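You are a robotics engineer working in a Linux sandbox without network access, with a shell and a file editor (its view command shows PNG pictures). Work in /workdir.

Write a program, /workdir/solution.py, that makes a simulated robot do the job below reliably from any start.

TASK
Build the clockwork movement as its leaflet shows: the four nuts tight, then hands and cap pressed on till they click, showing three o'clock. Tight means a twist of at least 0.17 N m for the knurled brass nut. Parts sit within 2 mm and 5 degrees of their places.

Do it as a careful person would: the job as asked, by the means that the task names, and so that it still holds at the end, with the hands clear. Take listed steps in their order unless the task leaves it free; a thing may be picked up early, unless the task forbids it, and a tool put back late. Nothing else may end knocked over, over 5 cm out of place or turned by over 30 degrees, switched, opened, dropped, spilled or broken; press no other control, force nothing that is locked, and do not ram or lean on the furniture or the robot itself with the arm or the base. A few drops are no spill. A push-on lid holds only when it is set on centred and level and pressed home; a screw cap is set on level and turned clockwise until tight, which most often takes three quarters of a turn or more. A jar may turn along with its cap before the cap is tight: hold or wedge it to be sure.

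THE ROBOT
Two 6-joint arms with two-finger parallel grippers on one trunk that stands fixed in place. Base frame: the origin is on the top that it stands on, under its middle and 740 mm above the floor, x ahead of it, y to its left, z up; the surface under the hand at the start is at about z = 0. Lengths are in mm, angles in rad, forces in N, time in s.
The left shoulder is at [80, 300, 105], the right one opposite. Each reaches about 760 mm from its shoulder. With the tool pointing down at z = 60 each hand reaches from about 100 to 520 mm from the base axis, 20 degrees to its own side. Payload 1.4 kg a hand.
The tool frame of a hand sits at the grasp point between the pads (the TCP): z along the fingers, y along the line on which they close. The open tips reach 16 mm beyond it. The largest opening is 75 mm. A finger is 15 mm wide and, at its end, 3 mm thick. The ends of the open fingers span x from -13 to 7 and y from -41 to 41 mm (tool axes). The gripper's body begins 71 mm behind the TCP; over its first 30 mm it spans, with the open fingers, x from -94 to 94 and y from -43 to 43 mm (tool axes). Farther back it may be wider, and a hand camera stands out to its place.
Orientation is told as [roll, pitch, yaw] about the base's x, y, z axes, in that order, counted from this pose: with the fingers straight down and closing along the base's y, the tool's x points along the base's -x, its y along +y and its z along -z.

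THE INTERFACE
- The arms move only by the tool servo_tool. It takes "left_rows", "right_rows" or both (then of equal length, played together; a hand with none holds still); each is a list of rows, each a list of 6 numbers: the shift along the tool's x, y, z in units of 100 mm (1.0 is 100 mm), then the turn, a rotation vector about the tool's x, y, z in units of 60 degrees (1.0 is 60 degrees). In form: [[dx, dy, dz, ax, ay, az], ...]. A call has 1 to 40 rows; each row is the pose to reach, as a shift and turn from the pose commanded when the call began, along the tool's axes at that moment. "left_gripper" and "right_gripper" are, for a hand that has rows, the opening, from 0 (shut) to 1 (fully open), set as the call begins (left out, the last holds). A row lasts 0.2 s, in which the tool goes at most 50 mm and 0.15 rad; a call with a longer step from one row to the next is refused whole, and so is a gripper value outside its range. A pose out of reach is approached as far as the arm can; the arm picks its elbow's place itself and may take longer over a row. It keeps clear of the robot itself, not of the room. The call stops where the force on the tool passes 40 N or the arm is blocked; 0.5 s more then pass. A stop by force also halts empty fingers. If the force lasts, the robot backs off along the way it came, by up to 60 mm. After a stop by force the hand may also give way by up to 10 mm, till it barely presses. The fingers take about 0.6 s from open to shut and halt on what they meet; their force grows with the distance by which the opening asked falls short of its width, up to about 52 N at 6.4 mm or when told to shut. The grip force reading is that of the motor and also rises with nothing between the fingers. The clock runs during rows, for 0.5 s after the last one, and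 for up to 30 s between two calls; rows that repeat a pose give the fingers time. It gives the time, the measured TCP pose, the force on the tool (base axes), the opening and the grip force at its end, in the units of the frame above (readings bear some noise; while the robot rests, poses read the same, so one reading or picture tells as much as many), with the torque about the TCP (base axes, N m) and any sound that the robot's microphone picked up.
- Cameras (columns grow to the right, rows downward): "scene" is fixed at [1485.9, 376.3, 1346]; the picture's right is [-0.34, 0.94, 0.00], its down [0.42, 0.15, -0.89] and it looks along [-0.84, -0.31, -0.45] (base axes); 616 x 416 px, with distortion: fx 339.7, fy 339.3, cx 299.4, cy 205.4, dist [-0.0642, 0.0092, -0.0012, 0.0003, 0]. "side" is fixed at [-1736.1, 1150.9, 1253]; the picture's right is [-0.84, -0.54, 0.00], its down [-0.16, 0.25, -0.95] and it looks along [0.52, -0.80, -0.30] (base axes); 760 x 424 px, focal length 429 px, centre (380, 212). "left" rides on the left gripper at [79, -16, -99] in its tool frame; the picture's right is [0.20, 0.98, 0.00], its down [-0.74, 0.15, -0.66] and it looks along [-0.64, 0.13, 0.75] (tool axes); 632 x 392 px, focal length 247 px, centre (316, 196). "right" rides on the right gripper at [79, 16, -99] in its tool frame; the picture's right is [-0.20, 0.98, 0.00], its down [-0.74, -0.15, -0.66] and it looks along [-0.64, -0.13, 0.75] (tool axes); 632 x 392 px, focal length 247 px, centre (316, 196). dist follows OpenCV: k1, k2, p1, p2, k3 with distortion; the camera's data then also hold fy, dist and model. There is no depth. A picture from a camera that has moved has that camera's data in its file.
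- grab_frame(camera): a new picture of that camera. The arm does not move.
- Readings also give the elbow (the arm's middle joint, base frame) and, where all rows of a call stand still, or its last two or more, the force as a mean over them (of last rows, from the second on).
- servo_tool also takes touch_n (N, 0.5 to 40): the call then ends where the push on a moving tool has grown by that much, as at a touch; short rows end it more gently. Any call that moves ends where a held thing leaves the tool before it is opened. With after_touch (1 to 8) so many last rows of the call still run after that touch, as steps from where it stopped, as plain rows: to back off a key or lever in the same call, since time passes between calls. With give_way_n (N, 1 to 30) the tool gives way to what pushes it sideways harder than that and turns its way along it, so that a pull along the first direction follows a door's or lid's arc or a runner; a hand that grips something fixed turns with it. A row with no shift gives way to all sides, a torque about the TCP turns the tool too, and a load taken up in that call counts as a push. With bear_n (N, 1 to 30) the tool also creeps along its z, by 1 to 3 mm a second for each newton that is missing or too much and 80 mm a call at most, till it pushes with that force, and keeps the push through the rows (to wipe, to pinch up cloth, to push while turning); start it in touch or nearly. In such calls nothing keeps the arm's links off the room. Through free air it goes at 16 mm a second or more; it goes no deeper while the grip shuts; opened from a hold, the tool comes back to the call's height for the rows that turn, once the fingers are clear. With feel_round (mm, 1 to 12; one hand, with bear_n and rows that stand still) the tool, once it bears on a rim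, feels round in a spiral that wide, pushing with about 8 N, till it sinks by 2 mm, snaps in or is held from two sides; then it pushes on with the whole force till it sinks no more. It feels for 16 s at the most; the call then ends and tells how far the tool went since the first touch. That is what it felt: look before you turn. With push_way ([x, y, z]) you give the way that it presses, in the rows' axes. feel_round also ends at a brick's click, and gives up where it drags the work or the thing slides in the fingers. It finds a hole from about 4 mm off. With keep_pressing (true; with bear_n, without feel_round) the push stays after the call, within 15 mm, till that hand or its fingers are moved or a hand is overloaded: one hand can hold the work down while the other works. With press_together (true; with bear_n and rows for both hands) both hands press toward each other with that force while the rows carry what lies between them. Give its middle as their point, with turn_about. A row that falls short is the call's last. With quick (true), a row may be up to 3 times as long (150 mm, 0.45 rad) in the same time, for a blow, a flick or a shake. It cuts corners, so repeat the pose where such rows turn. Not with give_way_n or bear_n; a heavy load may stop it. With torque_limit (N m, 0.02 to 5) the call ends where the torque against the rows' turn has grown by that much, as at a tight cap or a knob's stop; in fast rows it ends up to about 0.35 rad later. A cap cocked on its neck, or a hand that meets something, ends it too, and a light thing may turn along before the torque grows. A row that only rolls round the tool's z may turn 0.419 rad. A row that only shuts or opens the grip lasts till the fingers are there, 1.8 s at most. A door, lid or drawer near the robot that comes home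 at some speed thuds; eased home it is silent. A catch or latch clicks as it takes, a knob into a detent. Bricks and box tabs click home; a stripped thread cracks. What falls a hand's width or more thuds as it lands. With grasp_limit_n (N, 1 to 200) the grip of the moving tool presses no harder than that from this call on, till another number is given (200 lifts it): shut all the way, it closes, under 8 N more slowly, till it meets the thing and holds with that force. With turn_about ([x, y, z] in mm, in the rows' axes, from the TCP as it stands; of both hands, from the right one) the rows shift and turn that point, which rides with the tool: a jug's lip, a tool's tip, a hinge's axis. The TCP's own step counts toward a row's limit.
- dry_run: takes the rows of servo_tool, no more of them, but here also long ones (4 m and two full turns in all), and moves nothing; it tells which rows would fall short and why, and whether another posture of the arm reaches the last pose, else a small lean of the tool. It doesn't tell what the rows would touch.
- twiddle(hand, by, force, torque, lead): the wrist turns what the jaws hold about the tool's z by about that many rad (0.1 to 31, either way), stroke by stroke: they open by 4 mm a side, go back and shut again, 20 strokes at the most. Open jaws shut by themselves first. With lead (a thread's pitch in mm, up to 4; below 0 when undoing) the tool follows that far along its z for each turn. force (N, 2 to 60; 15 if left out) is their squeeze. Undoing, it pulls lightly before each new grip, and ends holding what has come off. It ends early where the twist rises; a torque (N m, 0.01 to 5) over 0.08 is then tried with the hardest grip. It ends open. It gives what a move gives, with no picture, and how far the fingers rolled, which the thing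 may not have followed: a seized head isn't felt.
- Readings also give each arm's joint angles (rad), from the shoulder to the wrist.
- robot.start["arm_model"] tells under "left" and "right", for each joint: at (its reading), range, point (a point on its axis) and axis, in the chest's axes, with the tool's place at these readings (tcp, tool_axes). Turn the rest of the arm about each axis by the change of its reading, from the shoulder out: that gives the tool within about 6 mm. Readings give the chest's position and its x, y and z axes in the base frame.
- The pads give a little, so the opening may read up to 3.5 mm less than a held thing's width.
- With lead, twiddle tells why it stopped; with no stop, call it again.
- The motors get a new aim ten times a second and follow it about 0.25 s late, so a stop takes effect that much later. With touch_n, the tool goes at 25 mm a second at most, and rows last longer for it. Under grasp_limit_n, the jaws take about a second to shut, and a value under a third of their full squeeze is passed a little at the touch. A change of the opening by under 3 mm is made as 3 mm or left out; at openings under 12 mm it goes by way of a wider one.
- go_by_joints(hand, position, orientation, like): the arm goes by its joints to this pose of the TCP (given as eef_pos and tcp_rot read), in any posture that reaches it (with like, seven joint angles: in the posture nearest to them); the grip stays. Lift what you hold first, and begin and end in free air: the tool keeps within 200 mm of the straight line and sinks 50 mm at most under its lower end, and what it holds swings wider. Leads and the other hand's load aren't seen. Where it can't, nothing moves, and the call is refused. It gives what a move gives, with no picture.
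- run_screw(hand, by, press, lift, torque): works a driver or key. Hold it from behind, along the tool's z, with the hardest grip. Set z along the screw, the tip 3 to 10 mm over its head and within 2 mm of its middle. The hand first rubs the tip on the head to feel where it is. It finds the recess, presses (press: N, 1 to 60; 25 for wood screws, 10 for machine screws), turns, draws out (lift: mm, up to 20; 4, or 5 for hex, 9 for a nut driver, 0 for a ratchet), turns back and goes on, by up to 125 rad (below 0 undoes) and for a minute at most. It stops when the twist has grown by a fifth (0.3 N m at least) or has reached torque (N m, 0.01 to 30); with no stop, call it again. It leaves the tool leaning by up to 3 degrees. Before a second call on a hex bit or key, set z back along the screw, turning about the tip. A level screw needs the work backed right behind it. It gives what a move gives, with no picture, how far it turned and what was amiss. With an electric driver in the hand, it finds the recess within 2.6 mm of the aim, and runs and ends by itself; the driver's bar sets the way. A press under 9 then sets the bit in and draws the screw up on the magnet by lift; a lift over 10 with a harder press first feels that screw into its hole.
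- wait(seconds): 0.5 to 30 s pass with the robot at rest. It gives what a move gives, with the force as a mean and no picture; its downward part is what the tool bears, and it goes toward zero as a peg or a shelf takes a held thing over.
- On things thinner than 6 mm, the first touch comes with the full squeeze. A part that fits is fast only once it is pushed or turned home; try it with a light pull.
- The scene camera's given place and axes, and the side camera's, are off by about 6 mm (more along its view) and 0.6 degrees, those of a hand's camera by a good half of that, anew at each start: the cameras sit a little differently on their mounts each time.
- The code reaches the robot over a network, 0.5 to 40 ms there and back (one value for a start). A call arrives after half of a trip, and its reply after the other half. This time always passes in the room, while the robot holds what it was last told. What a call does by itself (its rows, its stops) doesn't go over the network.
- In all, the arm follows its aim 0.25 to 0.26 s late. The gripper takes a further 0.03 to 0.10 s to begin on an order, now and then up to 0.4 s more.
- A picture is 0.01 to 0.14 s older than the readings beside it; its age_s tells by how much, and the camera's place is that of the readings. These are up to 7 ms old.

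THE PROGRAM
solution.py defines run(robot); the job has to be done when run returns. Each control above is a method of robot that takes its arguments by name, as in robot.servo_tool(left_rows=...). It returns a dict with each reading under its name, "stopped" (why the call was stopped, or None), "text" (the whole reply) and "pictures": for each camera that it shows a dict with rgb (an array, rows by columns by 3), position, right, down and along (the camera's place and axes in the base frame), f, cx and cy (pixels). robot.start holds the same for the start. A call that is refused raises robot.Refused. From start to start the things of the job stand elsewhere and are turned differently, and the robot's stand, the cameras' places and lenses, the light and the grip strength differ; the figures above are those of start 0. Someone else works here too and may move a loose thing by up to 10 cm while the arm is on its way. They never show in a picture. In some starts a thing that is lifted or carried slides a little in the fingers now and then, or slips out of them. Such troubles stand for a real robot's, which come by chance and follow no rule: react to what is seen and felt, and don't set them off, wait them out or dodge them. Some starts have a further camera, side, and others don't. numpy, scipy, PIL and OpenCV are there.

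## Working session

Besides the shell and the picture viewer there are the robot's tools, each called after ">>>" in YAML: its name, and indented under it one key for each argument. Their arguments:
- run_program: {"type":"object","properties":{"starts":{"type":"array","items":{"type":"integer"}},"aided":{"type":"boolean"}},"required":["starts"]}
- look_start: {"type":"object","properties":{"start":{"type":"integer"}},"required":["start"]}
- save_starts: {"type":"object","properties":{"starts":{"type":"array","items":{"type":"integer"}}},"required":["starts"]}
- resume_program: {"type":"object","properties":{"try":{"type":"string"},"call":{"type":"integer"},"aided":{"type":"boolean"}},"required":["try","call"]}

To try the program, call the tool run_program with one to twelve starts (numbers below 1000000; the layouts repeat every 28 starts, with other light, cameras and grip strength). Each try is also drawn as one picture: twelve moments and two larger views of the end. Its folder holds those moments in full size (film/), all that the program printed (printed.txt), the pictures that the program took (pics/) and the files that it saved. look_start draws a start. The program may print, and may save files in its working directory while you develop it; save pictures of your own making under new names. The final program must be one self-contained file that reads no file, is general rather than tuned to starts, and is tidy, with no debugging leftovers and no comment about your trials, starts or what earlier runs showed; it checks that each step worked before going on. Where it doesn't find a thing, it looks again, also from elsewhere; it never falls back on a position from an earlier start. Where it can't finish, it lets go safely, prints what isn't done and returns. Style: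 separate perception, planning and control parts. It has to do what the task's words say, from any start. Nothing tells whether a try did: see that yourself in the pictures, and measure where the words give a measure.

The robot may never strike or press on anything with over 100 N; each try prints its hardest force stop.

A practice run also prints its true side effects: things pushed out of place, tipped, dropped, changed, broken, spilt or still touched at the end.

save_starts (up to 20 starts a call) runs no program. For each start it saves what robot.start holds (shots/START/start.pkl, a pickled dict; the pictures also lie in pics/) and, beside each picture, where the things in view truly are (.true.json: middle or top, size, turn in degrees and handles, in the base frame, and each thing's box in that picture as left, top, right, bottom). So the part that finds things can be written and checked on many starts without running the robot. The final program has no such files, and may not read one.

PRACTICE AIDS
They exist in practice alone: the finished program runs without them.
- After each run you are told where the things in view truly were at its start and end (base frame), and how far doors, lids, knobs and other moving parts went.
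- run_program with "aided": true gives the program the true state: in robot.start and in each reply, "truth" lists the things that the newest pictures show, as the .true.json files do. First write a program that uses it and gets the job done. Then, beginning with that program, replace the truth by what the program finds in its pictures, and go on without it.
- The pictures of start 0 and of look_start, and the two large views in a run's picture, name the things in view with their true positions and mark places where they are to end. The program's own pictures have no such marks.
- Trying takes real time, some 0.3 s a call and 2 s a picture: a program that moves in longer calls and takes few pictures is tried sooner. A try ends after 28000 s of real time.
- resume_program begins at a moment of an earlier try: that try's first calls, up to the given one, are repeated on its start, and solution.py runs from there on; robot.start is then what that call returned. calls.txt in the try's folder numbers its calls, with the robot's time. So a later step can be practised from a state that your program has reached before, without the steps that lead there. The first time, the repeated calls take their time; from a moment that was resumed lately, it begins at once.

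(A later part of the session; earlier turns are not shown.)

```bash
cd /workdir/dev; cat src/40_scene* src/42_fallen*
```

```text
# =============================================================================
# Perception: finding and following the parts
# =============================================================================

WORK_AREA = np.array([[60.0, -420.0], [560.0, 470.0]])
GRID = 1.5


class Shot:
    """A picture from a hand that has not moved since."""

    def __init__(self, hand, data):
        self.hand, self.picture, self.opening = hand, Picture(data), hand.opening
        self.mask_gripper()

    def paint(self, mask, points):
        seen = carry(inverse(self.hand.camera.frame), points)
        pixels = self.picture.project(seen[seen[:, 2] > 8]).clip(-3000, 3000)
        if len(pixels) > 2:
            cv2.fillConvexPoly(mask, cv2.convexHull(np.rint(pixels).astype(np.int32)), 1)

    def mask_gripper(self):
        mask = np.zeros_like(self.picture.blind)
        for hull in gripper_hulls(self.opening):
            self.paint(mask, carry(self.hand.tool.frame, hull))
        self.picture.blind = cv2.dilate(mask, np.ones((5, 5)))


def stencils(kind):
    """For each yaw, the part's face and a band round it, as masks on the grid."""
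    half = int((kind.radius + 8) / GRID)
    x, y = np.meshgrid(*[np.arange(-half, half + 1) * GRID] * 2)
    gap = kind.shape.distance(np.stack([x, y, np.full_like(x, kind.face - 0.45)], -1))
    masks = np.float32(gap < 0), np.float32((gap > 2.5) & (gap < 8))
    period = 2 * np.pi / max(kind.symmetry, 1)
    is_round = kind is DIAL or not kind.symmetry
    count = 1 if is_round else int(np.ceil(period * min(kind.radius, 55) / 7))
    for yaw in np.arange(count) * period / count:
        spin = cv2.getRotationMatrix2D((half, half), -np.degrees(yaw), 1)
        yield yaw, [cv2.warpAffine(mask, spin, mask.shape) / mask.sum() for mask in masks]


def candidates(picture, camera, kind, rest, taken):
    """Likely poses of a part that lies flat at this height, by its colour and outline."""
    area = WORK_AREA
    low = np.maximum(area[0], camera[:2, 3] - 330) - kind.radius
    high = np.minimum(area[1], camera[:2, 3] + 330) + kind.radius
    if np.any(high - low < 2 * kind.radius + 10):
        return []
    x, y = np.meshgrid(np.arange(low[0], high[0], GRID), np.arange(low[1], high[1], GRID))
    points = np.stack([x, y, np.full_like(x, rest + kind.face)], -1)
    seen = carry(inverse(camera), points)
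    pixels = picture.project(seen).clip(-9, 9999)
    free = picture.read(taken, pixels) == 0
    valid = np.float32(picture.sees(pixels) & free & (seen[..., 2] > 40))
    colour = picture.read(colour_map(picture, kind.colour), pixels) * valid
    best, yaws = np.zeros(x.shape), np.zeros(x.shape)
    for yaw, masks in stencils(kind):
        (face, face_seen), (band, band_seen) = [
            [cv2.filter2D(image, -1, mask, borderType=cv2.BORDER_CONSTANT)
             for image in (colour, valid)] for mask in masks]
        score = face / (face_seen + 0.02) - band / (band_seen + 0.02)
        score *= (face_seen > 0.7) & (band_seen > 0.55)
        yaws[score > best] = yaw
        best = np.maximum(best, score)
    best[np.any((points[..., :2] < area[0]) | (points[..., :2] > area[1]), axis=-1)] = 0
    found = []
    while len(found) < 5 and best.max() > 0.25:
        peak = np.unravel_index(best.argmax(), best.shape)
        found.append((best[peak], flat(x[peak], y[peak], rest, yaws[peak])))
        best[np.hypot(x - x[peak], y - y[peak]) < kind.radius + 6] = 0
    return found


class Scene:
    """The parts of the kit and what the hand cameras tell about them."""

    ON_TABLE = spread((40, 40, 0.3), (0.003, 0.003, 0.3))
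    NUDGED = spread((6, 6, 1), (0.005, 0.005, 0.12))
    SLID = spread((1.2, 0.8, 3.5), (0.05, 0.15, 0.1))    # about the pads, in the tool's axes

    def __init__(self, belief):
        self.belief = belief
        self.parts = [Body(belief, kind, np.eye(4), np.zeros((6, 6))) for kind in KIT]
        self.plate = self.parts[0]

    def of_kind(self, kind):
        return [part for part in self.parts if part.kind is kind]

    @property
    def known(self):
        return [part for part in self.parts
                if part.sightings and (part.parent is not self.plate or self.plate.sightings)]

    def forget(self, part):
        """A part is no longer where it was thought to be."""
        part.reset(None, part.frame, self.ON_TABLE)
        part.sightings, part.losses = 0, part.losses + 1

    def calibrate_mount(self, shot):
        """Learns how the camera sits on the gripper from its view of the open fingers."""
        tool, camera = shot.hand.tool, shot.hand.camera
        slopes, shot.picture.blind[:] = relative_slopes(tool, camera), 0
        fit = self.sight(shot, open_fingers_shape(shot.opening), 50, tool.frame,
                         self.belief.doubt(slopes) + spread(1, 0.002), [], 25)
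        if fit.support > 0.5:
            self.belief.learn(slopes, fit.information, fit.pull)
        shot.mask_gripper()
        return fit.support > 0.5

    def sight(self, shot, shape, size, frame, search, others, reach):
        camera = shot.hand.camera.frame
        fit = fit_shape(shot.picture, camera, shape, frame, search, others, reach)
        if shape is DIAL.shape and fit.support > 0.4:
            offset, count = turn_of_numerals(shot.picture, camera, fit.frame)
            about_axis = np.r_[0, 0, 0, fit.frame[:3, 2]]
            trust = count / 0.012 ** 2
            fit.information += trust * np.outer(about_axis, about_axis)
            fit.pull += trust * about_axis * (about_axis @ twist_between(frame, fit.frame) + offset)
        ray = frame[:3, 3] - camera[:3, 3]
        blur = 0.08 + 0.15 * np.linalg.norm(ray) / shot.picture.focal
        noise = spread(blur, blur / size)
        noise[:3, :3] += np.outer(ray, ray) * (blur / size) ** 2
        fit.blur(noise)
        return fit

    def sight_part(self, shot, part, search, reach, kind=None):
        eye, frame = shot.hand.camera.frame[:3, 3], part.frame
        ray, others = frame[:3, 3] - eye, []
        for other in self.known + [other for other in self.parts
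                                   if other.parent is part and not part.sightings]:
            other_frame = other.frame
            offset = other_frame[:3, 3] - eye
            aside = np.linalg.norm(offset - np.clip(offset @ ray / (ray @ ray), 0, 1) * ray)
            if other is not part and aside < other.kind.bulk + part.kind.bulk:
                others.append((other.kind.shape, other_frame))
        kind = kind or part.kind
        fit = self.sight(shot, kind.shape, kind.radius, frame, search, others, reach)
        if kind in CLOCK_HANDS and lacks_pointer(shot.picture, shot.hand.camera.frame,
                                                 fit.frame, kind):
            fit.support = 0.0
        return fit

    def in_view(self, shot, part):
        """The share of a part that lies in the picture, near enough to be measured."""
        seen = carry(inverse(shot.hand.camera.frame) @ part.frame, part.kind.skin)
        near = (seen[:, 2] > 25) & (np.linalg.norm(seen, axis=1) < 300 + part.kind.radius)
        return np.mean(near & shot.picture.sees(shot.picture.project(seen)))

    def observe(self, shot, part, least=0.42, most_surprise=45):
        """Measures a part where it is expected. Tells whether it was there."""
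        for _ in range(3):
            slopes = relative_slopes(part, shot.hand.camera)
            doubt = self.belief.doubt(slopes)
            fit = self.sight_part(shot, part, 1.5 * doubt + spread(0.7, 0.004), 14)
            part.last = fit, fit.surprise(doubt)  #D
            if fit.support < least or fit.count < 20 or fit.surprise(doubt) > most_surprise:
                return False
            if self.absorb(part, slopes, fit):
                break
        return True

    def observe_near(self, shot, part):
        """Measures a part that may have been nudged or has slid in the fingers."""
        before = part.state()
        if isinstance(part.parent, Tool):
            self.allow_for_slide(part)
        else:
            part.loosen(self.NUDGED)
        if self.observe(shot, part, 0.5, 18 if isinstance(part.parent, Tool) else 25):
            return True
        part.restore(before)
        return False

    def allow_for_slide(self, part, share=1.0):
        lever = transport(Z * (TIP - 5), part.local[:3, 3])
        self.belief.loosen(part, share * lever @ self.SLID @ lever.T)

    def feel(self, part, base, height):
        """Takes in that a held part has met the base's pins, and so is this much higher."""
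        self.allow_for_slide(part, 0.15)
        information = np.diag([0, 0, 1.0, 0, 0, 0])
        self.belief.learn(relative_slopes(part, base), information, information[2] * height)

    def absorb(self, part, slopes, fit):
        """Takes a fit in. After a long step the doubt stays, for a second look."""
        covariance = self.belief.covariance.copy()
        twist = slopes @ self.belief.learn(slopes, fit.information, fit.pull)
        part.sightings += 1
        if np.linalg.norm(twist[:3]) < 8 and np.linalg.norm(twist[3:5]) < 0.02:
            return True
        self.belief.covariance = covariance
        return False

    def search(self, shot, part):
        """Looks all over a picture for a part that lies flat. Tells whether it is there."""
        kind, camera, picture = part.kind, shot.hand.camera, shot.picture
        before = part.state()
        taken = np.zeros(picture.blind.shape, np.uint8)
        for other in self.known:
            if part not in (other, other.parent) and other.kind.colour == kind.colour:
                shot.paint(taken, carry(other.frame, other.kind.skin))
        trials = []
        rests = {kind.rest, 0} if part.losses else {kind.rest}
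        for score, frame in sum((candidates(picture, camera.frame, kind, rest, taken)
                                 for rest in rests), []):
            yaws = [0, np.pi] if kind is BACK_PLATE else [0]
            if kind is DIAL:
                yaws = {angle_of_twelve(picture, camera.frame, frame)} - {None}
            if kind in CLOCK_HANDS:
                yaws = {0, angle_of_pointer(picture, camera.frame, frame, kind)} - {None}
            for yaw in yaws:
                part.reset(None, frame @ flat(0, 0, 0, yaw), self.ON_TABLE)
                ray = unit(frame[:3, 3] - camera.frame[:3, 3])
                hint = np.zeros((6, 6))
                hint[:3, :3], hint[5, 5] = (np.eye(3) - np.outer(ray, ray)) / 3 ** 2, 1 / 0.07 ** 2
                doubt = self.belief.doubt(relative_slopes(part, camera)) + spread(0.7, 0.004)
                search = np.linalg.inv(np.linalg.inv(doubt) + hint)
                fit = self.sight_part(shot, part, search, 20)
                merit = fit.support + 0.3 * score
                likely = (fit.support + score > 1.02 if kind is CAP
                          else merit > 0.66 and fit.support > 0.45)
                if likely and fit.count >= 40 and not (
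                        kind in LOOKALIKES and fit.support
                        < self.sight_part(shot, part, search, 20, LOOKALIKES[kind]).support):
                    trials.append((merit, part.local, fit))
        self.trials = trials  #D
        if not trials:
            part.restore(before)
            return False
        _, frame, fit = max(trials, key=lambda trial: trial[0])
        part.reset(None, frame, self.ON_TABLE)
        if not self.absorb(part, relative_slopes(part, camera), fit):
            self.observe(shot, part)
        return True
# =============================================================================
# Perception: finding a fallen part, however it lies, in several pictures at once
# =============================================================================

class View:
    """A picture, its camera's pose and a mask of what no known part accounts for."""

    def __init__(self, shot, known):
        self.picture, self.camera = shot.picture, shot.hand.camera.frame
        self.strange = np.float32(self.picture.blind == 0)
        for part in known:
            seen = carry(inverse(self.camera) @ part.frame, part.kind.balls[:, :3])
            ahead = seen[:, 2] > 25
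            pixels = np.rint(self.picture.project(seen[ahead])).astype(int).tolist()
            radii = (part.kind.balls[ahead, 3] + 2) * self.picture.focal / seen[ahead, 2] + 1.5
            for pixel, radius in zip(pixels, radii):
                cv2.circle(self.strange, pixel, int(radius), 0, -1)

    def traces(self, kind, points):
        """How dense strange edges of a part's colour lie round these points; nan if unseen."""
        picture, seen = self.picture, carry(inverse(self.camera), points)
        steepness = (picture.slope_x ** 2 + picture.slope_y ** 2).sum(-1)
        colour = cv2.dilate(colour_map(picture, kind.colour), np.ones((3, 3)))
        size = (0.4 * kind.radius + 2) * picture.focal / np.median(seen[..., 2])
        edges = steepness / (steepness + 16) * colour * self.strange
        density = cv2.GaussianBlur(edges, (0, 0), size)
        pixels = picture.project(seen).clip(-9, 9999)
        return np.where(picture.sees(pixels), picture.read(density, pixels), np.nan)

    def merits(self, shape, frames, blur):
        """How well strange edges bear out a shape at each of many poses."""
        edges, rods = shape.edges[::1 + len(shape.edges) // 70], shape.rods[::2]
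        frames = np.float32(inverse(self.camera) @ frames)
        turns, origins = np.swapaxes(frames[:, :3, :3], 1, 2), frames[:, None, :3, 3]
        points, tangents, *faces = [np.float32(edges[:, k:k + 3]) @ turns for k in (0, 3, 6, 9)]
        points, middles = points + origins, np.float32(rods[:, :3]) @ turns + origins
        axes = np.broadcast_to(turns[:, 2:], middles.shape)
        sides = unit(np.cross(middles, axes)) * np.float32(rods[:, 3:4])
        facing = np.min([(points * face).sum(-1) for face in faces], axis=0) < 0
        facing = np.c_[facing, np.ones((len(frames), 2 * len(rods)), bool)]
        points = np.concatenate([points, middles + sides, middles - sides], axis=1)
        pixels = self.picture.project(points)
        tangents = np.concatenate([tangents, axes, axes], axis=1)
        along = self.picture.project(points + tangents) - pixels
        evidence = self.picture.evidence(pixels, along[..., ::-1] * [1, -1], blur)
        evidence *= facing * self.picture.read(self.strange, pixels)
        return evidence.sum(1) / (facing.sum(1) + 15)


def fall_sites(views, kind, near, plate):
    """The places round a point, on the table or on the work, that show most traces of a part."""
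    reach = np.arange(-160, 161, 4)
    grid = np.stack(np.meshgrid(near[0] + reach, near[1] + reach, np.arange(4, 100, 6)), -1)
    traces = np.array([view.traces(kind, grid) for view in views])
    seen = np.isfinite(traces).sum(0)
    score = np.nansum(np.sqrt(np.abs(traces)), 0) / (seen + 0.5)
    x, y, z = np.moveaxis(carry(inverse(plate), grid), -1, 0)
    score *= (seen > 1) & (x < 150) & ((z < 42) | (np.abs(x) < 115) & (np.abs(y) < 90))
    for _ in range(4):
        site = grid.reshape(-1, 3)[score.argmax()]
        score[np.linalg.norm(grid - site, axis=-1) < kind.radius + 15] = 0
        yield site


def tumbled_pose(views, kind, site):
    """The pose near a site that the views bear out best, by random starts that climb."""
    rng, middle = np.random.default_rng(0), kind.skin.mean(0)
    places = site + rng.standard_normal((1, 30000, 3)) * (2 + 0.2 * kind.radius) * (1, 1, 1.3)
    turns = Rotation.from_quat(rng.standard_normal((30000, 4))).as_matrix()[None]
    for blur, kept, scatter in ((4, 600, 3.5), (4, 300, 3), (4, 150, 2.5), (2, 100, 2),
                                (2, 60, 1.5), (2, 40, 1), (1, 30, 0.7), (1, 20, 0.5), (1, 1, 0)):
        frames = np.zeros(turns.shape[:2] + (4, 4)) + np.eye(4)
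        frames[..., :3, :3], frames[..., :3, 3] = turns, places - turns @ middle
        lowest = (frames[..., 2, :3] @ kind.skin.T).min(-1) + frames[..., 2, 3]
        merits = np.concatenate([sum(view.merits(kind.shape, some, blur) for view in views)
                                 for some in np.array_split(frames.reshape(-1, 4, 4), 10)])
        merits = merits.reshape(lowest.shape) + 0.03 * np.minimum(lowest + 3, 0)
        chains = np.argsort(-merits.max(0))[:kept]
        best = merits.argmax(0)[chains], chains
        twists = rng.standard_normal((max(20, 4000 // kept), kept, 6)) * scatter
        twists[0] = 0
        spins = Rotation.from_rotvec(twists[..., 3:].reshape(-1, 3) / (0.4 * kind.bulk))
        places = places[best] + twists[..., :3]
        turns = spins.as_matrix().reshape(-1, kept, 3, 3) @ turns[best]
    return merits.max() / len(views), frames[best][0]


def search_tumbled(views, scene, part):
    """Looks for a lost part in any attitude, near where it was last."""
    kind, trials = part.kind, []
    for site in fall_sites(views, kind, part.frame[:3, 3], scene.plate.frame):
        merit, frame = tumbled_pose(views, kind, site)
        others = [(other.kind.shape, other.frame) for other in scene.known]
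        fits = [fit_shape(view.picture, view.camera, kind.shape, frame, spread(1.5, 0.04), others)
                for view in views]
        support = sum(fit.support * fit.count for fit in fits) / sum(fit.count + 10 for fit in fits)
        trials.append((support + merit, frame))
        log("    site", site, "%.2f %.2f" % (merit, support), carry(frame, Z * kind.height / 2).round(), "tilt %.0f" % np.degrees(tilt_of(frame)), [round(fit.support, 2) for fit in fits])  #D
    score, frame = max(trials, key=lambda trial: trial[0])
    if score > 0.58:
        part.reset(None, frame, spread(2.5, 0.05))
        part.sightings = 1
```

```bash
cd /workdir/dev; cat src/45_plan*
```

```text
# =============================================================================
# Planning: places, grips and routes
# =============================================================================

WHEEL_LEVEL, FRAME_LEVEL, DIAL_LEVEL = 22.3, 77.0, 80.4
NUT_LOOSE, NUT_TIGHT, NUT_GRIP_LEVEL = 86.0, 80.5, 85.8
HOUR_LEVEL, MINUTE_LEVEL, CAP_LEVEL = 91.6, 100.5, 109.0
JAW_PLAY = 15.0
NEAR_ROBOT = 200.0       # the x under which the robot's own body may be in a gripper's way
PRESSED, AIMED = (HOUR_HAND, MINUTE_HAND, CAP), (ANCHOR, HOUR_HAND, MINUTE_HAND)

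RAISED = np.array([0, 0.3, 1.35, 1.3, 1.57, 0])
PARK = np.array([-0.45, -0.5, 1.7, 1.45, 1.57, 0])
LOOKOUTS = {"left": [(0.35, -0.35, 1.9, 1.4, 1.45, 0.2), (0.5, -0.3, 1.85, 1.2, 1.3, 1.25),
                     (0.15, 0.2, 1.35, 1.4, 1.2, 0.65), (-0.15, -0.05, 1.75, 1.05, 1.2, 0.75)],
            "right": [(0.05, -0.3, 1.85, 1.35, 1.6, 0), (0.2, -0.4, 1.95, 1.3, 1.6, -1.45),
                      (-0.25, -0.6, 2.2, 1.0, 1.1, 1.05), (0.9, -0.1, 1.6, 1.4, 1.65, -0.15),
                      (0.55, -0.1, 1.8, 1.4, 1.2, 1.5), (0.85, 0.05, 1.7, 1.05, 1.25, 1.7)]}


@dataclass(eq=False)
class Step:
    """One step of the leaflet: how a part is held and where on the back plate it goes."""
    kind: Kind
    holds: list          # the left hand's fingertip points and headings in the part's frame
    width: float         # of the part between the pads
    lift: float          # frees it from what it waits on
    seats: list          # its like poses on the back plate
    gates: tuple         # heights of the pin tips that it has to pass, from the top
    grip: object = None  # the grip that was last used for it
    fast: bool = False   # whether it is screwed tight or has clicked
    refits: int = 0      # how often it has been set right on its pin
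    tried: list = field(default_factory=list)    # hands and poses with which it was reached for

    @property
    def entry(self):
        return self.gates[0] - self.seats[0][2, 3]

    @property
    def approach(self):
        """How high over its place the part arrives; a wheel's rim is then above the arbor."""
        rim_clear = ARBOR_TOP + 11 - self.kind.face - WHEEL_LEVEL if self.kind in TRAIN else 0
        return max(self.entry + 12, rim_clear)

    @property
    def slack(self):
        """How high over its place the part may stay when it is only set on."""
        return 5.0 if self.kind in PRESSED else 2.0

    def grips(self, side, toppled):
        """Tool poses in the part's frame. A toppled part may also be held across."""
        mirror = 1 if side == "left" else -1
        tilts = 0.08 * (np.arange(-16, 17) if toppled else np.arange(-8, 10))
        return np.array([tool_pose(point * (1, mirror, 1) + 6 * across * Z, heading * mirror, tilt)
                         @ pose(5 * across * Z) for point, heading in self.holds
                         for tilt, across in zip(tilts, toppled * np.abs(np.sin(tilts)))])


def on_axis(height, headings=np.arange(24) * np.pi / 12):
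    return [(Z * height, heading) for heading in headings]


def like_seats(kind, at, height, yaw=0.0):
    count = kind.symmetry or 8
    return [flat(*at, height, yaw + k * 2 * np.pi / count) for k in range(count)]


def leaflet():
    steps = [Step(kind, on_axis(max(36, kind.face + 4.5)), 11.7, 32,
                  like_seats(kind, PINS[kind.name], WHEEL_LEVEL),
                  (PIN_TOP if any(PINS[kind.name]) else ARBOR_TOP,)) for kind in TRAIN]
    steps.append(Step(FRONT_PLATE, on_axis(5.2), 19.6, 25,
                      like_seats(FRONT_PLATE, (0, 0), FRAME_LEVEL), (ARBOR_TOP, STUD_TOP)))
    steps += [Step(NUT, on_axis(3.0), 23.5, 22, like_seats(NUT, STUDS[k], NUT_LOOSE), (STUD_TOP,))
              for k in (0, 3, 1, 2)]
    across_ring = [(np.r_[polar(51.8, angle), 3.5], angle + side * np.pi / 2)
                   for angle in np.radians(np.arange(15, 346, 15)) for side in (1, -1)]
    steps.append(Step(DIAL, across_ring, 19.5, 22, [flat(0, 0, DIAL_LEVEL)], (FRAME_LEVEL + 10,)))
    pointer_in_view = on_axis(3.2, np.radians(np.arange(68, 293, 14)))
    steps.append(Step(HOUR_HAND, pointer_in_view, 14.2, 22,
                      [flat(0, 0, HOUR_LEVEL, -np.pi / 2)], (ARBOR_TOP,)))
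    steps.append(Step(MINUTE_HAND, pointer_in_view, 12.4, 22,
                      [flat(0, 0, MINUTE_LEVEL)], (ARBOR_TOP,)))
    steps.append(Step(CAP, on_axis(2.5), 13.0, 22,
                      like_seats(CAP, (0, 0), CAP_LEVEL), (ARBOR_TOP,)))
    return steps


def tool_pose(point, heading, tilt):
    """A tool with its fingertips at a point, leaning toward its heading by the tilt."""
    rotation = turn(Z * heading) @ turn(-Y * tilt) @ TOOL_DOWN
    return pose(point - rotation @ (4 * np.sin(tilt) - 1, 0, TIP), rotation)


def box(x, y, z):
    return np.array([(a, b, c) for a in x for b in y for c in z], float)


@lru_cache
def gripper_solids(side, opening):
    """The corners and the face planes of the convex pieces of a gripper and its camera."""
    pieces = [box((-94, 20), (-46, 46), (-130, -71)),
              box((20, 98), (-40, 4) if side == "left" else (-4, 40), (-124, -82)),
              box((-64, 14), (-opening / 2 - 26, opening / 2 + 26), (-71, -52))]
    for finger in (1, -1):
        tip, knee, root = finger_corners(opening, finger)
        pieces += [np.r_[tip + (0, 0, TIP - FINGER[0][0]), knee], np.r_[knee, root]]
    planes = [np.unique(ConvexHull(piece).equations.round(5), axis=0) for piece in pieces]
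    return np.concatenate(pieces), planes


def clearance(hand, tools, opening, obstacles, table=True):
    """How far a gripper at these poses, with what it holds, keeps off some balls."""
    corners, planes = gripper_solids(hand.side, round(opening))
    gaps = []
    for tool in tools:
        points = carry(inverse(tool), obstacles[:, :3])
        near = np.linalg.norm(points - (0, 0, -60), axis=1) < 150 + obstacles[:, 3]
        gap = 50.0
        for faces in planes:
            outside = (points[near] @ faces[:, :3].T + faces[:, 3]).max(1) - obstacles[near, 3]
            gap = outside.min(initial=gap)
        if hand.held:
            kind, points = hand.held.kind, carry(inverse(hand.held.local), points)
            near = np.linalg.norm(points, axis=1) < kind.bulk + 25 + obstacles[:, 3]
            gap = (kind.shape.distance(points[near]) - obstacles[near, 3]).min(initial=gap)
        heights = carry(tool, corners)[:, 2] + np.where(corners[:, 2] > -20, 10, -6)
        gaps.append(min(gap, heights.min()) if table else gap)
    return np.array(gaps)


def chain_of_balls(corners, radius):
    points = np.concatenate([np.linspace(a, b, 2 + int(np.linalg.norm(np.subtract(b, a)) / 25))
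                             for a, b in zip(corners, corners[1:])])
    return np.c_[points, np.full(len(points), radius)]


def longest_run(flags):
    """The slice of the longest unbroken run of true values."""
    changes = np.flatnonzero(np.diff(np.r_[0, flags, 0])).reshape(-1, 2)
    return slice(*max(changes, key=np.ptp, default=(0, 0)))


def between(postures, pace):
    """Postures along straight lines in the joints, at most this far apart."""
    return np.concatenate([np.linspace(a, b, 2 + int(np.abs(b - a).max() / pace))[1:]
                           for a, b in zip(postures, postures[1:])])


def raised(hand, joints, height):
    """A posture with the tool so much higher and off the robot, leaning as little as it can."""
    tool = hand.linkage.tool_at(joints)
    shift = Z * height + X * 0.8 * max(min(height - 20, NEAR_ROBOT - tool[0, 3]), 0)
    outward = np.r_[unit(tool[:2, 3] - hand.linkage.base), 0]
    postures, margins = hand.solve([nudged(tool, np.r_[shift, np.cross(outward, Z) * lean])
                                    for lean in np.arange(0, 0.9, 0.07)], joints)
    return postures[np.argmax(np.minimum(margins, 0.04))]


def halfway(hand, start, end):
    """A posture between two others, with the tool on the straight line between theirs."""
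    middle = (start + end) / 2
    tools = hand.linkage.tool_at([start, end, middle])
    posture, margin = hand.solve(pose(tools[:2, :3, 3].mean(0), tools[2, :3, :3]), middle)
    return posture if margin > 0.02 else middle


@dataclass
class Grip:
    hand: object
    part: Body
    tool: np.ndarray     # the tool's pose in the part's frame
    base: Body           # what takes the part; None for the table
    seat: np.ndarray     # the part's pose on the base
    score: float
    origin: np.ndarray   # where the part waited

    def place(self):
        return self.base.frame @ self.seat if self.base else self.seat

    def offset(self):
        """The part's twist from its place."""
        return twist_between(self.place(), self.part.frame)

    def over_place(self, height, yaw=0.0):
        """The tool's pose that holds the part so high over its place, and so turned."""
        return shifted(self.place() @ flat(0, 0, 0, yaw) @ inverse(self.part.local), Z * height)


class Planner:
    """Finds tool poses and routes that the arms reach and that keep off other things."""

    def __init__(self, scene, hands):
        self.scene, self.hands = scene, hands
        self.fixtures, self.answers = [chain_of_balls([(0, 0, 0), (0, 0, 25)], 55)], {}
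        body = [chain_of_balls([(0, 0, 50), (-30, 0, 400)], 32)]
        for x, y in (hand.linkage.base for hand in hands):
            self.fixtures.append(chain_of_balls([(x + 28, y - 92, 0), (x + 28, y + 92, 0)], 9))
            body += [chain_of_balls([(x + 4, y - 77, 39), (x + 4, y + 77, 39)], 36),
                     [(x + 2, y, 106, 56)]]
        self.body = np.concatenate(body)     # roughly what the robot's own guard keeps off

    def fence_off_leaflet(self):
        """The leaflet leans somewhere behind the kit, so the arms stay out of there."""
        points = np.concatenate([carry(part.frame, part.kind.skin) for part in self.scene.known
                                 if part.kind not in SMALL_PARTS])
        middle = self.scene.plate.frame[1, 3]
        foot = points[np.abs(points[:, 1] - middle) < 240, 0].max() + 20
        self.fixtures += [chain_of_balls([(foot + 22, y, 0), (foot + 142, y, 265)], 20)
                          for y in middle + np.arange(-225, 226, 25)]

    def obstacles(self, hand, without=()):
        """Balls (x, y, z, radius) that stand for the parts, the fixtures and the other arm."""
        balls = [np.c_[carry(part.frame, part.kind.balls[:, :3]), part.kind.balls[:, 3]]
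                 for part in self.scene.known if part not in without]
        for other in self.hands:
            if other is not hand:
                tool, joints, _ = other.linkage.chain(PARK)
                balls.append(chain_of_balls([*joints[1:], tool[:3, 3]], 45))
                balls.append(chain_of_balls(carry(tool, [(-70, 0, -95), (70, 0, -95)]), 45))
        return np.concatenate(self.fixtures + balls)

    def routes(self, hand, goal, opening):
        """Lists of postures that lead to a goal past the things in between, the best first."""
        linkage, start = hand.linkage, hand.tool.true_joints()
        obstacles = np.r_[self.obstacles(hand, [hand.held]), self.body]
        ends = linkage.tool_at([start, goal])
        end_gaps = clearance(hand, ends, opening, obstacles)
        ups = [[end] + [raised(hand, end, height) for height in (20, 45, 75, 115)]
               for end in (start, goal)]
        tight = []
        for a, b, straight in sorted(np.ndindex(5, 5, 2), key=sum):
            middle = [halfway(hand, ups[0][a], ups[1][b])] * straight
            corners = [ups[0][a], *middle, ups[1][b], goal]
            tools, wanted = linkage.tool_at(between([start, *corners], 0.04)), 18.0
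            for end, gap in zip(ends, end_gaps):
                aside = np.linalg.norm(tools[:, :2, 3] - end[:2, 3], axis=1)
                aside += 60 * np.linalg.norm(tools[:, :3, :3] - end[:3, :3], axis=(1, 2))
                wanted = np.minimum(wanted, gap - 2 + 0.2 * aside)
            spare = (clearance(hand, tools, opening, obstacles) - wanted).min()
            self.spare = spare  #D
            if spare >= 0:
                yield corners
            else:
                tight.append((spare, corners))
        tight.sort(key=lambda route: -route[0])
        self.spare = tight[0][0] if tight else 0  #D
        yield from (corners for spare, corners in tight if spare > tight[0][0] - 4)

    def leeway(self, hand, tool, lift, opening):
        """How far a grip keeps off the robot's body. Where that is in doubt, the robot is asked."""
        above, key = shifted(tool, Z * lift), (hand.side, tool.tobytes())
        gap = clearance(hand, [tool, above], opening, self.body, table=False).min()
        if gap > 25 or gap < -25:
            return gap
        if key not in self.answers:
            hover, self.answers[key] = hand.solve(above)[0], -25.0
            turned = np.r_[hover[0], RAISED[1:5], hover[5]]
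            for spare in (0.5, 4.0, 9.0):
                nearer = hand.solve(pose(-X * spare) @ [above, tool], hover)[0]
                if not hand.is_clear([turned, raised(hand, hover, 75), *nearer]):
                    break
                self.answers[key] = spare
        return self.answers[key]

    def choose_grip(self, step, parts):
        """The best part, hand and grip for a step, or None.

        Where no grip suits both ends of the way, it is one that sets the part down on a
        free spot between the arms. A toppled part is stood up there, or else laid there.
        """
        def best(base, seats):
            grips = [self.best_grip(hand, part, step, base, seats)
                     for hand in self.hands for part in parts]
            return max(filter(None, grips), key=lambda grip: grip.score, default=None)

        def rather(first, second, by):
            return second if second and (not first or second.score > first.score + by) else first

        self.answers.clear()
        if all(part.toppled for part in parts):
            spots = self.free_spots(step, np.arange(8) * np.pi / 4)
            standing = best(None, spots) or best(self.scene.plate, step.seats)
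            if standing and standing.score > 5:
                return standing
            parts, lying = parts[:1], pose(rotation=parts[0].frame[:3, :3])
            points = carry(lying, step.kind.skin)
            lying[:3, 3] = -np.r_[points[:, :2].mean(0), points[:, 2].min()]
            return rather(standing, best(None, [spot @ lying for spot in spots]), 4)
        direct = best(self.scene.plate, step.seats)
        if step.kind.rest or direct and direct.score > 7:
            return direct
        yaws = np.array([yaw_of(self.scene.plate.frame @ seat) for seat in step.seats])
        spots = self.free_spots(step, yaws if len(yaws) > 1 else yaws + (-0.6, 0, 0.6))
        return rather(direct, best(None, spots), 10)

    def free_spots(self, step, yaws):
        """Poses on the table, near its middle, where the part of a step has room."""
        spots = np.array([(x, y, 4) for x in range(170, 340, 20) for y in range(-200, 20, 20)])
        for part in self.scene.known:
            room = part.kind.shape.distance(carry(inverse(part.frame), spots))
            spots = spots[room > step.kind.radius + 24]
        spots = spots[np.argsort(np.linalg.norm(spots[:, :2] - (230, -50), axis=1))]
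        return [flat(x, y, 0, yaw) for x, y, _ in spots[:2] for yaw in yaws]

    def spot_in_reach(self, step):
        """The planned spot for a held part, or a like one that suits the hold as it now is."""
        grip = step.grip
        middle = carry(grip.seat, step.kind.skin).mean(0) * (1, 1, 0)
        seats = [grip.seat] + [spot @ shifted(grip.seat, -middle)
                               for spot in self.free_spots(step, np.arange(12) * np.pi / 6)]
        tools = np.array(seats) @ inverse(grip.part.local)
        margins = grip.hand.solve([tools, pose(Z * (step.lift + 4)) @ tools])[1].min(0)
        return seats[np.minimum(margins, 0.01).argmax()]

    def best_grip(self, hand, part, step, base, seats):
        grips, opening = step.grips(hand.side, part.toppled), step.width + JAW_PLAY
        places = [base.frame @ seat if base else seat for seat in seats]
        entry = step.approach if base else step.lift
        obstacles = self.obstacles(hand, [] if part.toppled else [part])

        def ease(frame, height, wanted):
            tools = frame @ grips[wanted]
            joints, margin = hand.solve([tools, pose(Z * height) @ tools])
            result, margin = np.full(len(grips), -np.inf), margin.min(0)
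            result[wanted] = np.where(margin > 0.02, 30 * np.minimum(margin, 0.14)
                                      - 0.8 * np.abs(joints[0, :, 5]), -np.inf)
            return result

        def worth(gap):
            return min(gap, 9) + 3 * min(gap - 3, 0)

        def room(frame, height, n, *more):
            tools = [shifted(frame @ grips[n], Z * z) for z in np.linspace(0, height, 4)]
            return worth(clearance(hand, tools, opening, np.concatenate([obstacles, *more])).min())

        taking = ease(part.frame, step.lift, np.ones(len(grips), bool))
        taking -= 9 * np.maximum(*(tilt_of(tools @ pose(rotation=TOOL_DOWN))
                                   for tools in (grips, part.frame @ grips)))
        for tool in (tool for other, tool in step.tried if other is hand):
            change = part.frame @ grips - tool
            near = np.linalg.norm(change[:, :3, 3], axis=1) < 20
            taking -= near * (1 + 9 * np.exp(-(change[:, :3, :3] ** 2).sum((1, 2)) / 0.15))
        if not seats or np.isinf(taking).all():
            return None
        bounds = np.array([taking + ease(place, entry, np.isfinite(taking)) for place in places])
        best, least, rooms = None, -50.0, {}
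        for k, n in zip(*np.unravel_index(np.argsort(-bounds, axis=None), bounds.shape)):
            if bounds[k, n] + 9 <= least:
                break
            if n not in rooms:
                rooms[n] = room(part.frame, step.lift, n)
            if bounds[k, n] + rooms[n] > least:
                rooms[n] = min(rooms[n], worth(self.leeway(hand, part.frame @ grips[n],
                                                           step.lift, opening)))
            if bounds[k, n] + rooms[n] > least:
                score = bounds[k, n] + min(rooms[n], room(places[k], entry, n, self.body))
                if score > least:
                    best = Grip(hand, part, grips[n], base, seats[k], score, part.frame)
                    least = score
                    best.note = "%s %s room %.1f tilt %.2f score %.1f" % (hand.side, "" if base else "ASIDE", score - bounds[k, n], (n % 33 - 16) * 0.08 if part.toppled else (n % 18 - 8) * 0.08, score) + " hd %.0f" % np.degrees(step.holds[n // (33 if part.toppled else 18)][1]) + (" world %.0f seat %.0f" % tuple(np.degrees([tilt_of(part.frame @ grips[n] @ pose(rotation=TOOL_DOWN)), tilt_of(seats[k])])) if part.toppled else "")  #D
        return best

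    def lookouts_round(self, point):
        """A hand, and postures from which it looks down on a point from several sides."""
        hand = min(self.hands, key=lambda hand: np.linalg.norm(point[:2] - hand.linkage.base))
        offset, obstacles = point[:2] - hand.linkage.base, np.r_[self.obstacles(hand), self.body]
        postures = []
        for swing, back in ((0, -40), (0, 40), (-1.2, 30), (1.2, 30)):
            heading = np.arctan2(offset[1], offset[0]) + swing
            middle = np.r_[point[:2] - polar(back, heading), 0]
            tools = [tool_pose(middle + (ahead, 0, height), heading, tilt)
                     for ahead in (0, 70) for height in (110, 145) for tilt in (0, 0.2, 0.4)]
            joints, margins = hand.solve(tools)
            usable = (margins > 0.03) & (clearance(hand, tools, 0, obstacles) > 18)
            postures += [*joints[usable][:1]]
        return hand, postures

    def choose_stroke(self, part, point, opening):
        """The hand that best works round a point from above, its headings and its tilt."""
        options = []
        for hand in self.hands:
            offset = point[:2] - hand.linkage.base
            headings = np.arctan2(offset[1], offset[0]) + np.linspace(1.68, -1.68, 25)
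            beneath = [part, self.scene.plate, *self.scene.of_kind(FRONT_PLATE)]
            obstacles = np.r_[self.obstacles(hand, beneath), self.body]
            for tilt in np.arange(0, 0.6, 0.08):
                tools = np.array([tool_pose(point, heading, tilt) for heading in headings])
                free = hand.solve([tools, pose(Z * 10) @ tools])[1].min(0) > 0.03
                free &= clearance(hand, tools, opening, obstacles) > 4
                run = headings[longest_run(free)]
                if len(run) and hand.solve(tool_pose(point + 26 * Z, run.mean(), tilt))[1] > 0.02:
                    options.append((len(run) - 14 * tilt, hand, run, tilt))
        return max(options, key=lambda option: option[0], default=(0, None, [], 0))[1:]
```

```bash
cd /workdir/dev; cat src/50_hand*
```

```text
# =============================================================================
# Control: one arm with its gripper and camera
# =============================================================================

class Mishap(Exception):
    """Something went wrong that another attempt may mend."""


class Impasse(Exception):
    """The job cannot go on."""


class Hand:
    """Moves a tool to true poses. Its aim is kept as joints, in the readings' terms."""

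    # Friction leaves the joints behind their aims by an amount that depends on the way
    # they came, so a precise pose is always entered from above with this run-up.
    RUN_UP = np.array([12, 0, 0, 0, 20, 20]) * 1e-3
    RUN_UP_HEIGHT = 7.0
    STIFFNESS = np.array([80.0, 80.0, 80.0, 40.0, 10.0, 10.0])   # of the joints, N m / rad

    def __init__(self, robot, side, belief):
        self.robot, self.side = robot, side
        self.linkage = Linkage(robot.start, side)
        self.tool = Tool(belief, self.linkage)
        self.read(robot.start)
        self.lead = np.zeros(6)
        self.aim = self.tool.joints.copy()
        self.held, self.shot, self.sounds = None, None, []
        data = robot.start["pictures"][side]
        camera = pose(data["position"], Rotation.from_matrix(
            np.c_[data["right"], data["down"], data["along"]]).as_matrix())
        mount = inverse(self.linkage.tool_at(self.tool.joints)) @ camera
        self.camera = Body(belief, None, mount, spread(3.2, 0.004), self.tool)

    def reading(self, name):
        return np.array(self.reply[f"{self.side}_{name}"])

    def read(self, reply):
        """Takes the joints from both their own readings and the tool's."""
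        self.reply = reply
        rotation = Rotation.from_euler("xyz", self.reading("tcp_rot")).as_matrix() @ TOOL_DOWN
        joints = self.reading("joint angles")[Linkage.TURNING]
        tool, motion = self.linkage.motion(joints)
        excess = twist_between(tool, pose(self.reading("eef_pos"), rotation))
        gain = motion.T @ np.linalg.inv(motion @ motion.T + spread(0.15, 1e-3) / 0.5e-3 ** 2)
        self.tool.follow(joints + gain @ excess)
        self.opening = float(self.reading("width"))

    def heard(self, *words):
        """Whether such a sound has come since the sounds were last cleared."""
        return any(word in sound for word in words for sound in self.sounds)

    @property
    def clicked(self):
        return self.heard("snap", "click")

    def call(self, control, **arguments):
        try:
            return getattr(self.robot, control)(**arguments)
        except self.robot.Refused as refusal:
            raise Mishap(f"the robot refused: {refusal}") from refusal

    def shoot(self):
        self.shot = Shot(self, self.call("grab_frame", camera=self.side)["pictures"][self.side])
        return self.shot

    @property
    def posture(self):
        """The true joints that the arm is aimed at."""
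        return self.aim - self.lead + self.tool.deviation(self.tool.loads)

    @property
    def goal(self):
        return self.linkage.tool_at(self.posture)

    def aim_for(self, posture):
        return self.tool.as_read(posture) + self.lead

    def solve(self, targets, seed=None):
        """True joints for tool poses, and how far they and the aims keep inside their ranges."""
        return self.linkage.solve(targets, seed, self.aim - self.posture)

    def rows_for(self, aims):
        """The robot's rows; their rotation vectors grow on past half a turn."""
        tools, rows, last = self.linkage.tool_at([self.aim, *aims]), [], np.zeros(3)
        for step in inverse(tools[0]) @ tools[1:]:
            vector = rotvec(step[:3, :3])
            last = min(vector, vector - 2 * np.pi * unit(vector),
                       key=lambda way: np.linalg.norm(way - last))
            rows.append(np.r_[step[:3, 3] / 100, last * 3 / np.pi].tolist())
        return {f"{self.side}_rows": rows}

    def is_clear(self, postures):
        """Asks the robot whether the arm can go through these postures."""
        corners = [self.posture, *postures]
        pace = max(0.1, np.abs(np.diff(corners, axis=0)).max(1).sum() / (40 - len(corners)))
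        aims = [self.aim_for(posture) for posture in between(corners, pace)]
        reply = self.call("dry_run", **self.rows_for(aims))
        if "fall short" in reply["text"]: log("    dry", reply["text"][28:60], reply["text"].split("(", 1)[-1][:70])  #D
        return not any("fall short" in key for key in reply)

    def play(self, aims, opening=None, **options):
        """Sends rows of aims. Tells whether they ran to their end or met a limit asked for."""
        if opening is not None:
            options[f"{self.side}_gripper"] = float(np.clip(opening / FULL_OPENING, 0, 1))
        rows = [self.aim]
        for aim in np.clip(aims, self.linkage.low + 0.004, self.linkage.high - 0.004):
            step = twist_between(*self.linkage.tool_at([rows[-1], aim]))
            count = 1 + int(max(np.linalg.norm(step[:3]) / 45, np.linalg.norm(step[3:]) / 0.145))
            rows += [*np.linspace(rows[-1], aim, count + 1)[1:]]
        for first in range(1, len(rows), 40):
            path = np.array([self.aim, *rows[first:first + 40]])
            self.read(self.call("servo_tool", **self.rows_for(path[1:]), **options))
            if self.reply.get("heard"):
                self.sounds.append(str(self.reply["heard"]))
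            stop = self.reply["stopped"]
            self.aim = self.aim_after_stop(path, stop) if stop else path[-1]
            stop = stop or next((key for key in self.reply if "of reach" in key), "")
            if "of reach" in stop and np.abs(self.aim - self.lead - self.tool.joints).max() > 0.08:
                self.aim = self.tool.joints + self.lead
            note_call(self)  #D
            if "asked" in stop:
                return False
            if stop:
                raise Mishap(stop)
        return True

    def aim_after_stop(self, path, stop):
        """After a touch the aim lies on its path, abreast of the tool; else at the tool."""
        if "row's line" not in stop:
            return self.tool.joints.copy()
        aims = np.concatenate([np.linspace(a, b, 30) for a, b in zip(path, path[1:])])
        offsets = self.linkage.tool_at(aims)[:, :3, 3] - self.reading("eef_pos")
        return aims[np.linalg.norm(offsets, axis=1).argmin()]

    def follow(self, postures, speed=30.0, **options):
        """Goes through true postures, easing in and out; speed is in mm a row."""
        corners = np.array([self.posture, *postures])
        fine = np.concatenate([np.linspace(a, b, 12, endpoint=False)
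                               for a, b in zip(corners, corners[1:])] + [corners[-1:]])
        tools = self.linkage.tool_at(fine)
        shifts = np.linalg.norm(np.diff(tools[:, :3, 3], axis=0), axis=1)
        turns = np.linalg.norm(np.diff(tools[:, :3, :3], axis=0), axis=(1, 2)) / np.sqrt(2)
        way = np.r_[0, np.cumsum(np.maximum(shifts / speed, turns / min(0.11, speed / 150)))]
        count = int(np.ceil(1.2 * way[-1])) + 1
        share = np.arange(1, count + 1) / count
        marks = (share - 0.2 * np.sin(2 * np.pi * share) / (2 * np.pi)) * way[-1]
        steps = np.transpose([np.interp(marks, way, joint) for joint in fine.T])
        return self.play([self.aim_for(step) for step in [*steps, steps[-1]]], **options)

    def line_to(self, target, speed=12.0, **options):
        """Moves the tool straight to a true pose."""
        start = self.goal
        twist = twist_between(start, target)
        count = 1 + int(max(np.linalg.norm(twist[:3]) / 15, np.linalg.norm(twist[3:]) / 0.1))
        poses = [nudged(start, twist * k / count) for k in range(1, count + 1)]
        return self.follow(self.linkage.solve(poses, self.posture)[0], speed, **options)

    def rise(self, height, speed=12.0, **options):
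        return self.line_to(shifted(self.goal, Z * height), speed, **options)

    def back_off(self, height, **options):
        """Rises by as much as the arm can, leaning if it has to."""
        way = [raised(self, self.posture, level) for level in (20, height)]
        if self.is_clear(way):
            self.follow(way, 12, **options)

    def sweep(self, tools, pause=0, **options):
        """Goes through true poses, one a row, after a pause for the fingers."""
        aims = [self.aim_for(posture) for posture in self.linkage.solve(tools)[0]]
        return self.play([self.aim] * pause + aims, **options)

    def take_up_sag(self, share):
        self.lead += share * (self.aim - self.tool.joints - self.lead)

    def settle(self, target, probe=(0, 0, TIP), tolerance=0.6):
        """Brings a point of the tool precisely to its place in a target pose."""
        (posture, above), margins = self.linkage.solve(
            [target, shifted(target, Z * self.RUN_UP_HEIGHT)], self.posture)
        if margins[0] < -0.01 or margins[1] < -0.1:
            raise Mishap("the arm cannot get there")
        run_up, lead = above - posture + self.RUN_UP, self.lead.copy()
        misses = []  #D
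        for gain in (0.9, 0.6, 0.5, 0.5, 0.5, 0.0):
            aim = self.aim_for(posture)
            way = np.linspace(self.aim, aim + run_up, 2 + int(np.abs(aim - self.aim).max() / 0.04))
            self.play([*way[1:], *(aim + run_up * share for share in (1, 0.66, 0.33, 0, 0))])
            miss = carry(self.tool.frame, probe) - carry(target, probe)
            misses.append(miss.round(1))  #D
            if np.linalg.norm(miss[:2]) < tolerance and abs(miss[2]) < 2 * tolerance:
                break
            self.take_up_sag(gain)
        log("    settle", self.robot.n, *misses)  #D
        if np.linalg.norm(miss) > 7:
            self.lead = lead
            raise Mishap("something holds the tool back")

    def press(self, probe, most, way):
        """Pushes down with a point of the tool, harder and harder, till something snaps in.

        The aim is set as far beyond the pose as each joint gives under such a push, so
        that the push is straight. It also ends at the most force (below 0: a pull) or
        after so much way.
        """
        tool, motion = self.linkage.motion(self.tool.true_joints())
        down = -(transport(tool[:3, 3], carry(tool, probe)) @ motion)[2]
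        give = np.sign(most) * down / 1000 / self.STIFFNESS
        rest, count = self.tool.joints + self.lead, len(self.sounds)
        for force in np.arange(4, abs(most) + 1, 4):
            self.play([rest + give * (force - less) for less in (2.5, 1, 0, 0)])
            log("    push", self.robot.n, force, tw(twist_between(tool, self.tool.frame)), self.reading("contact_force"), self.opening)  #D
            if len(self.sounds) > count or abs(tool[2, 3] - self.tool.frame[2, 3]) > way:
                break
        for share in (0.3, 0.0):
            eased = self.tool.joints + self.lead + give * force * share
            self.play(np.linspace(self.aim, eased, 4)[1:])

    def grip(self, opening, rows=3, **options):
        return self.play([self.aim] * rows, opening, **options)
```

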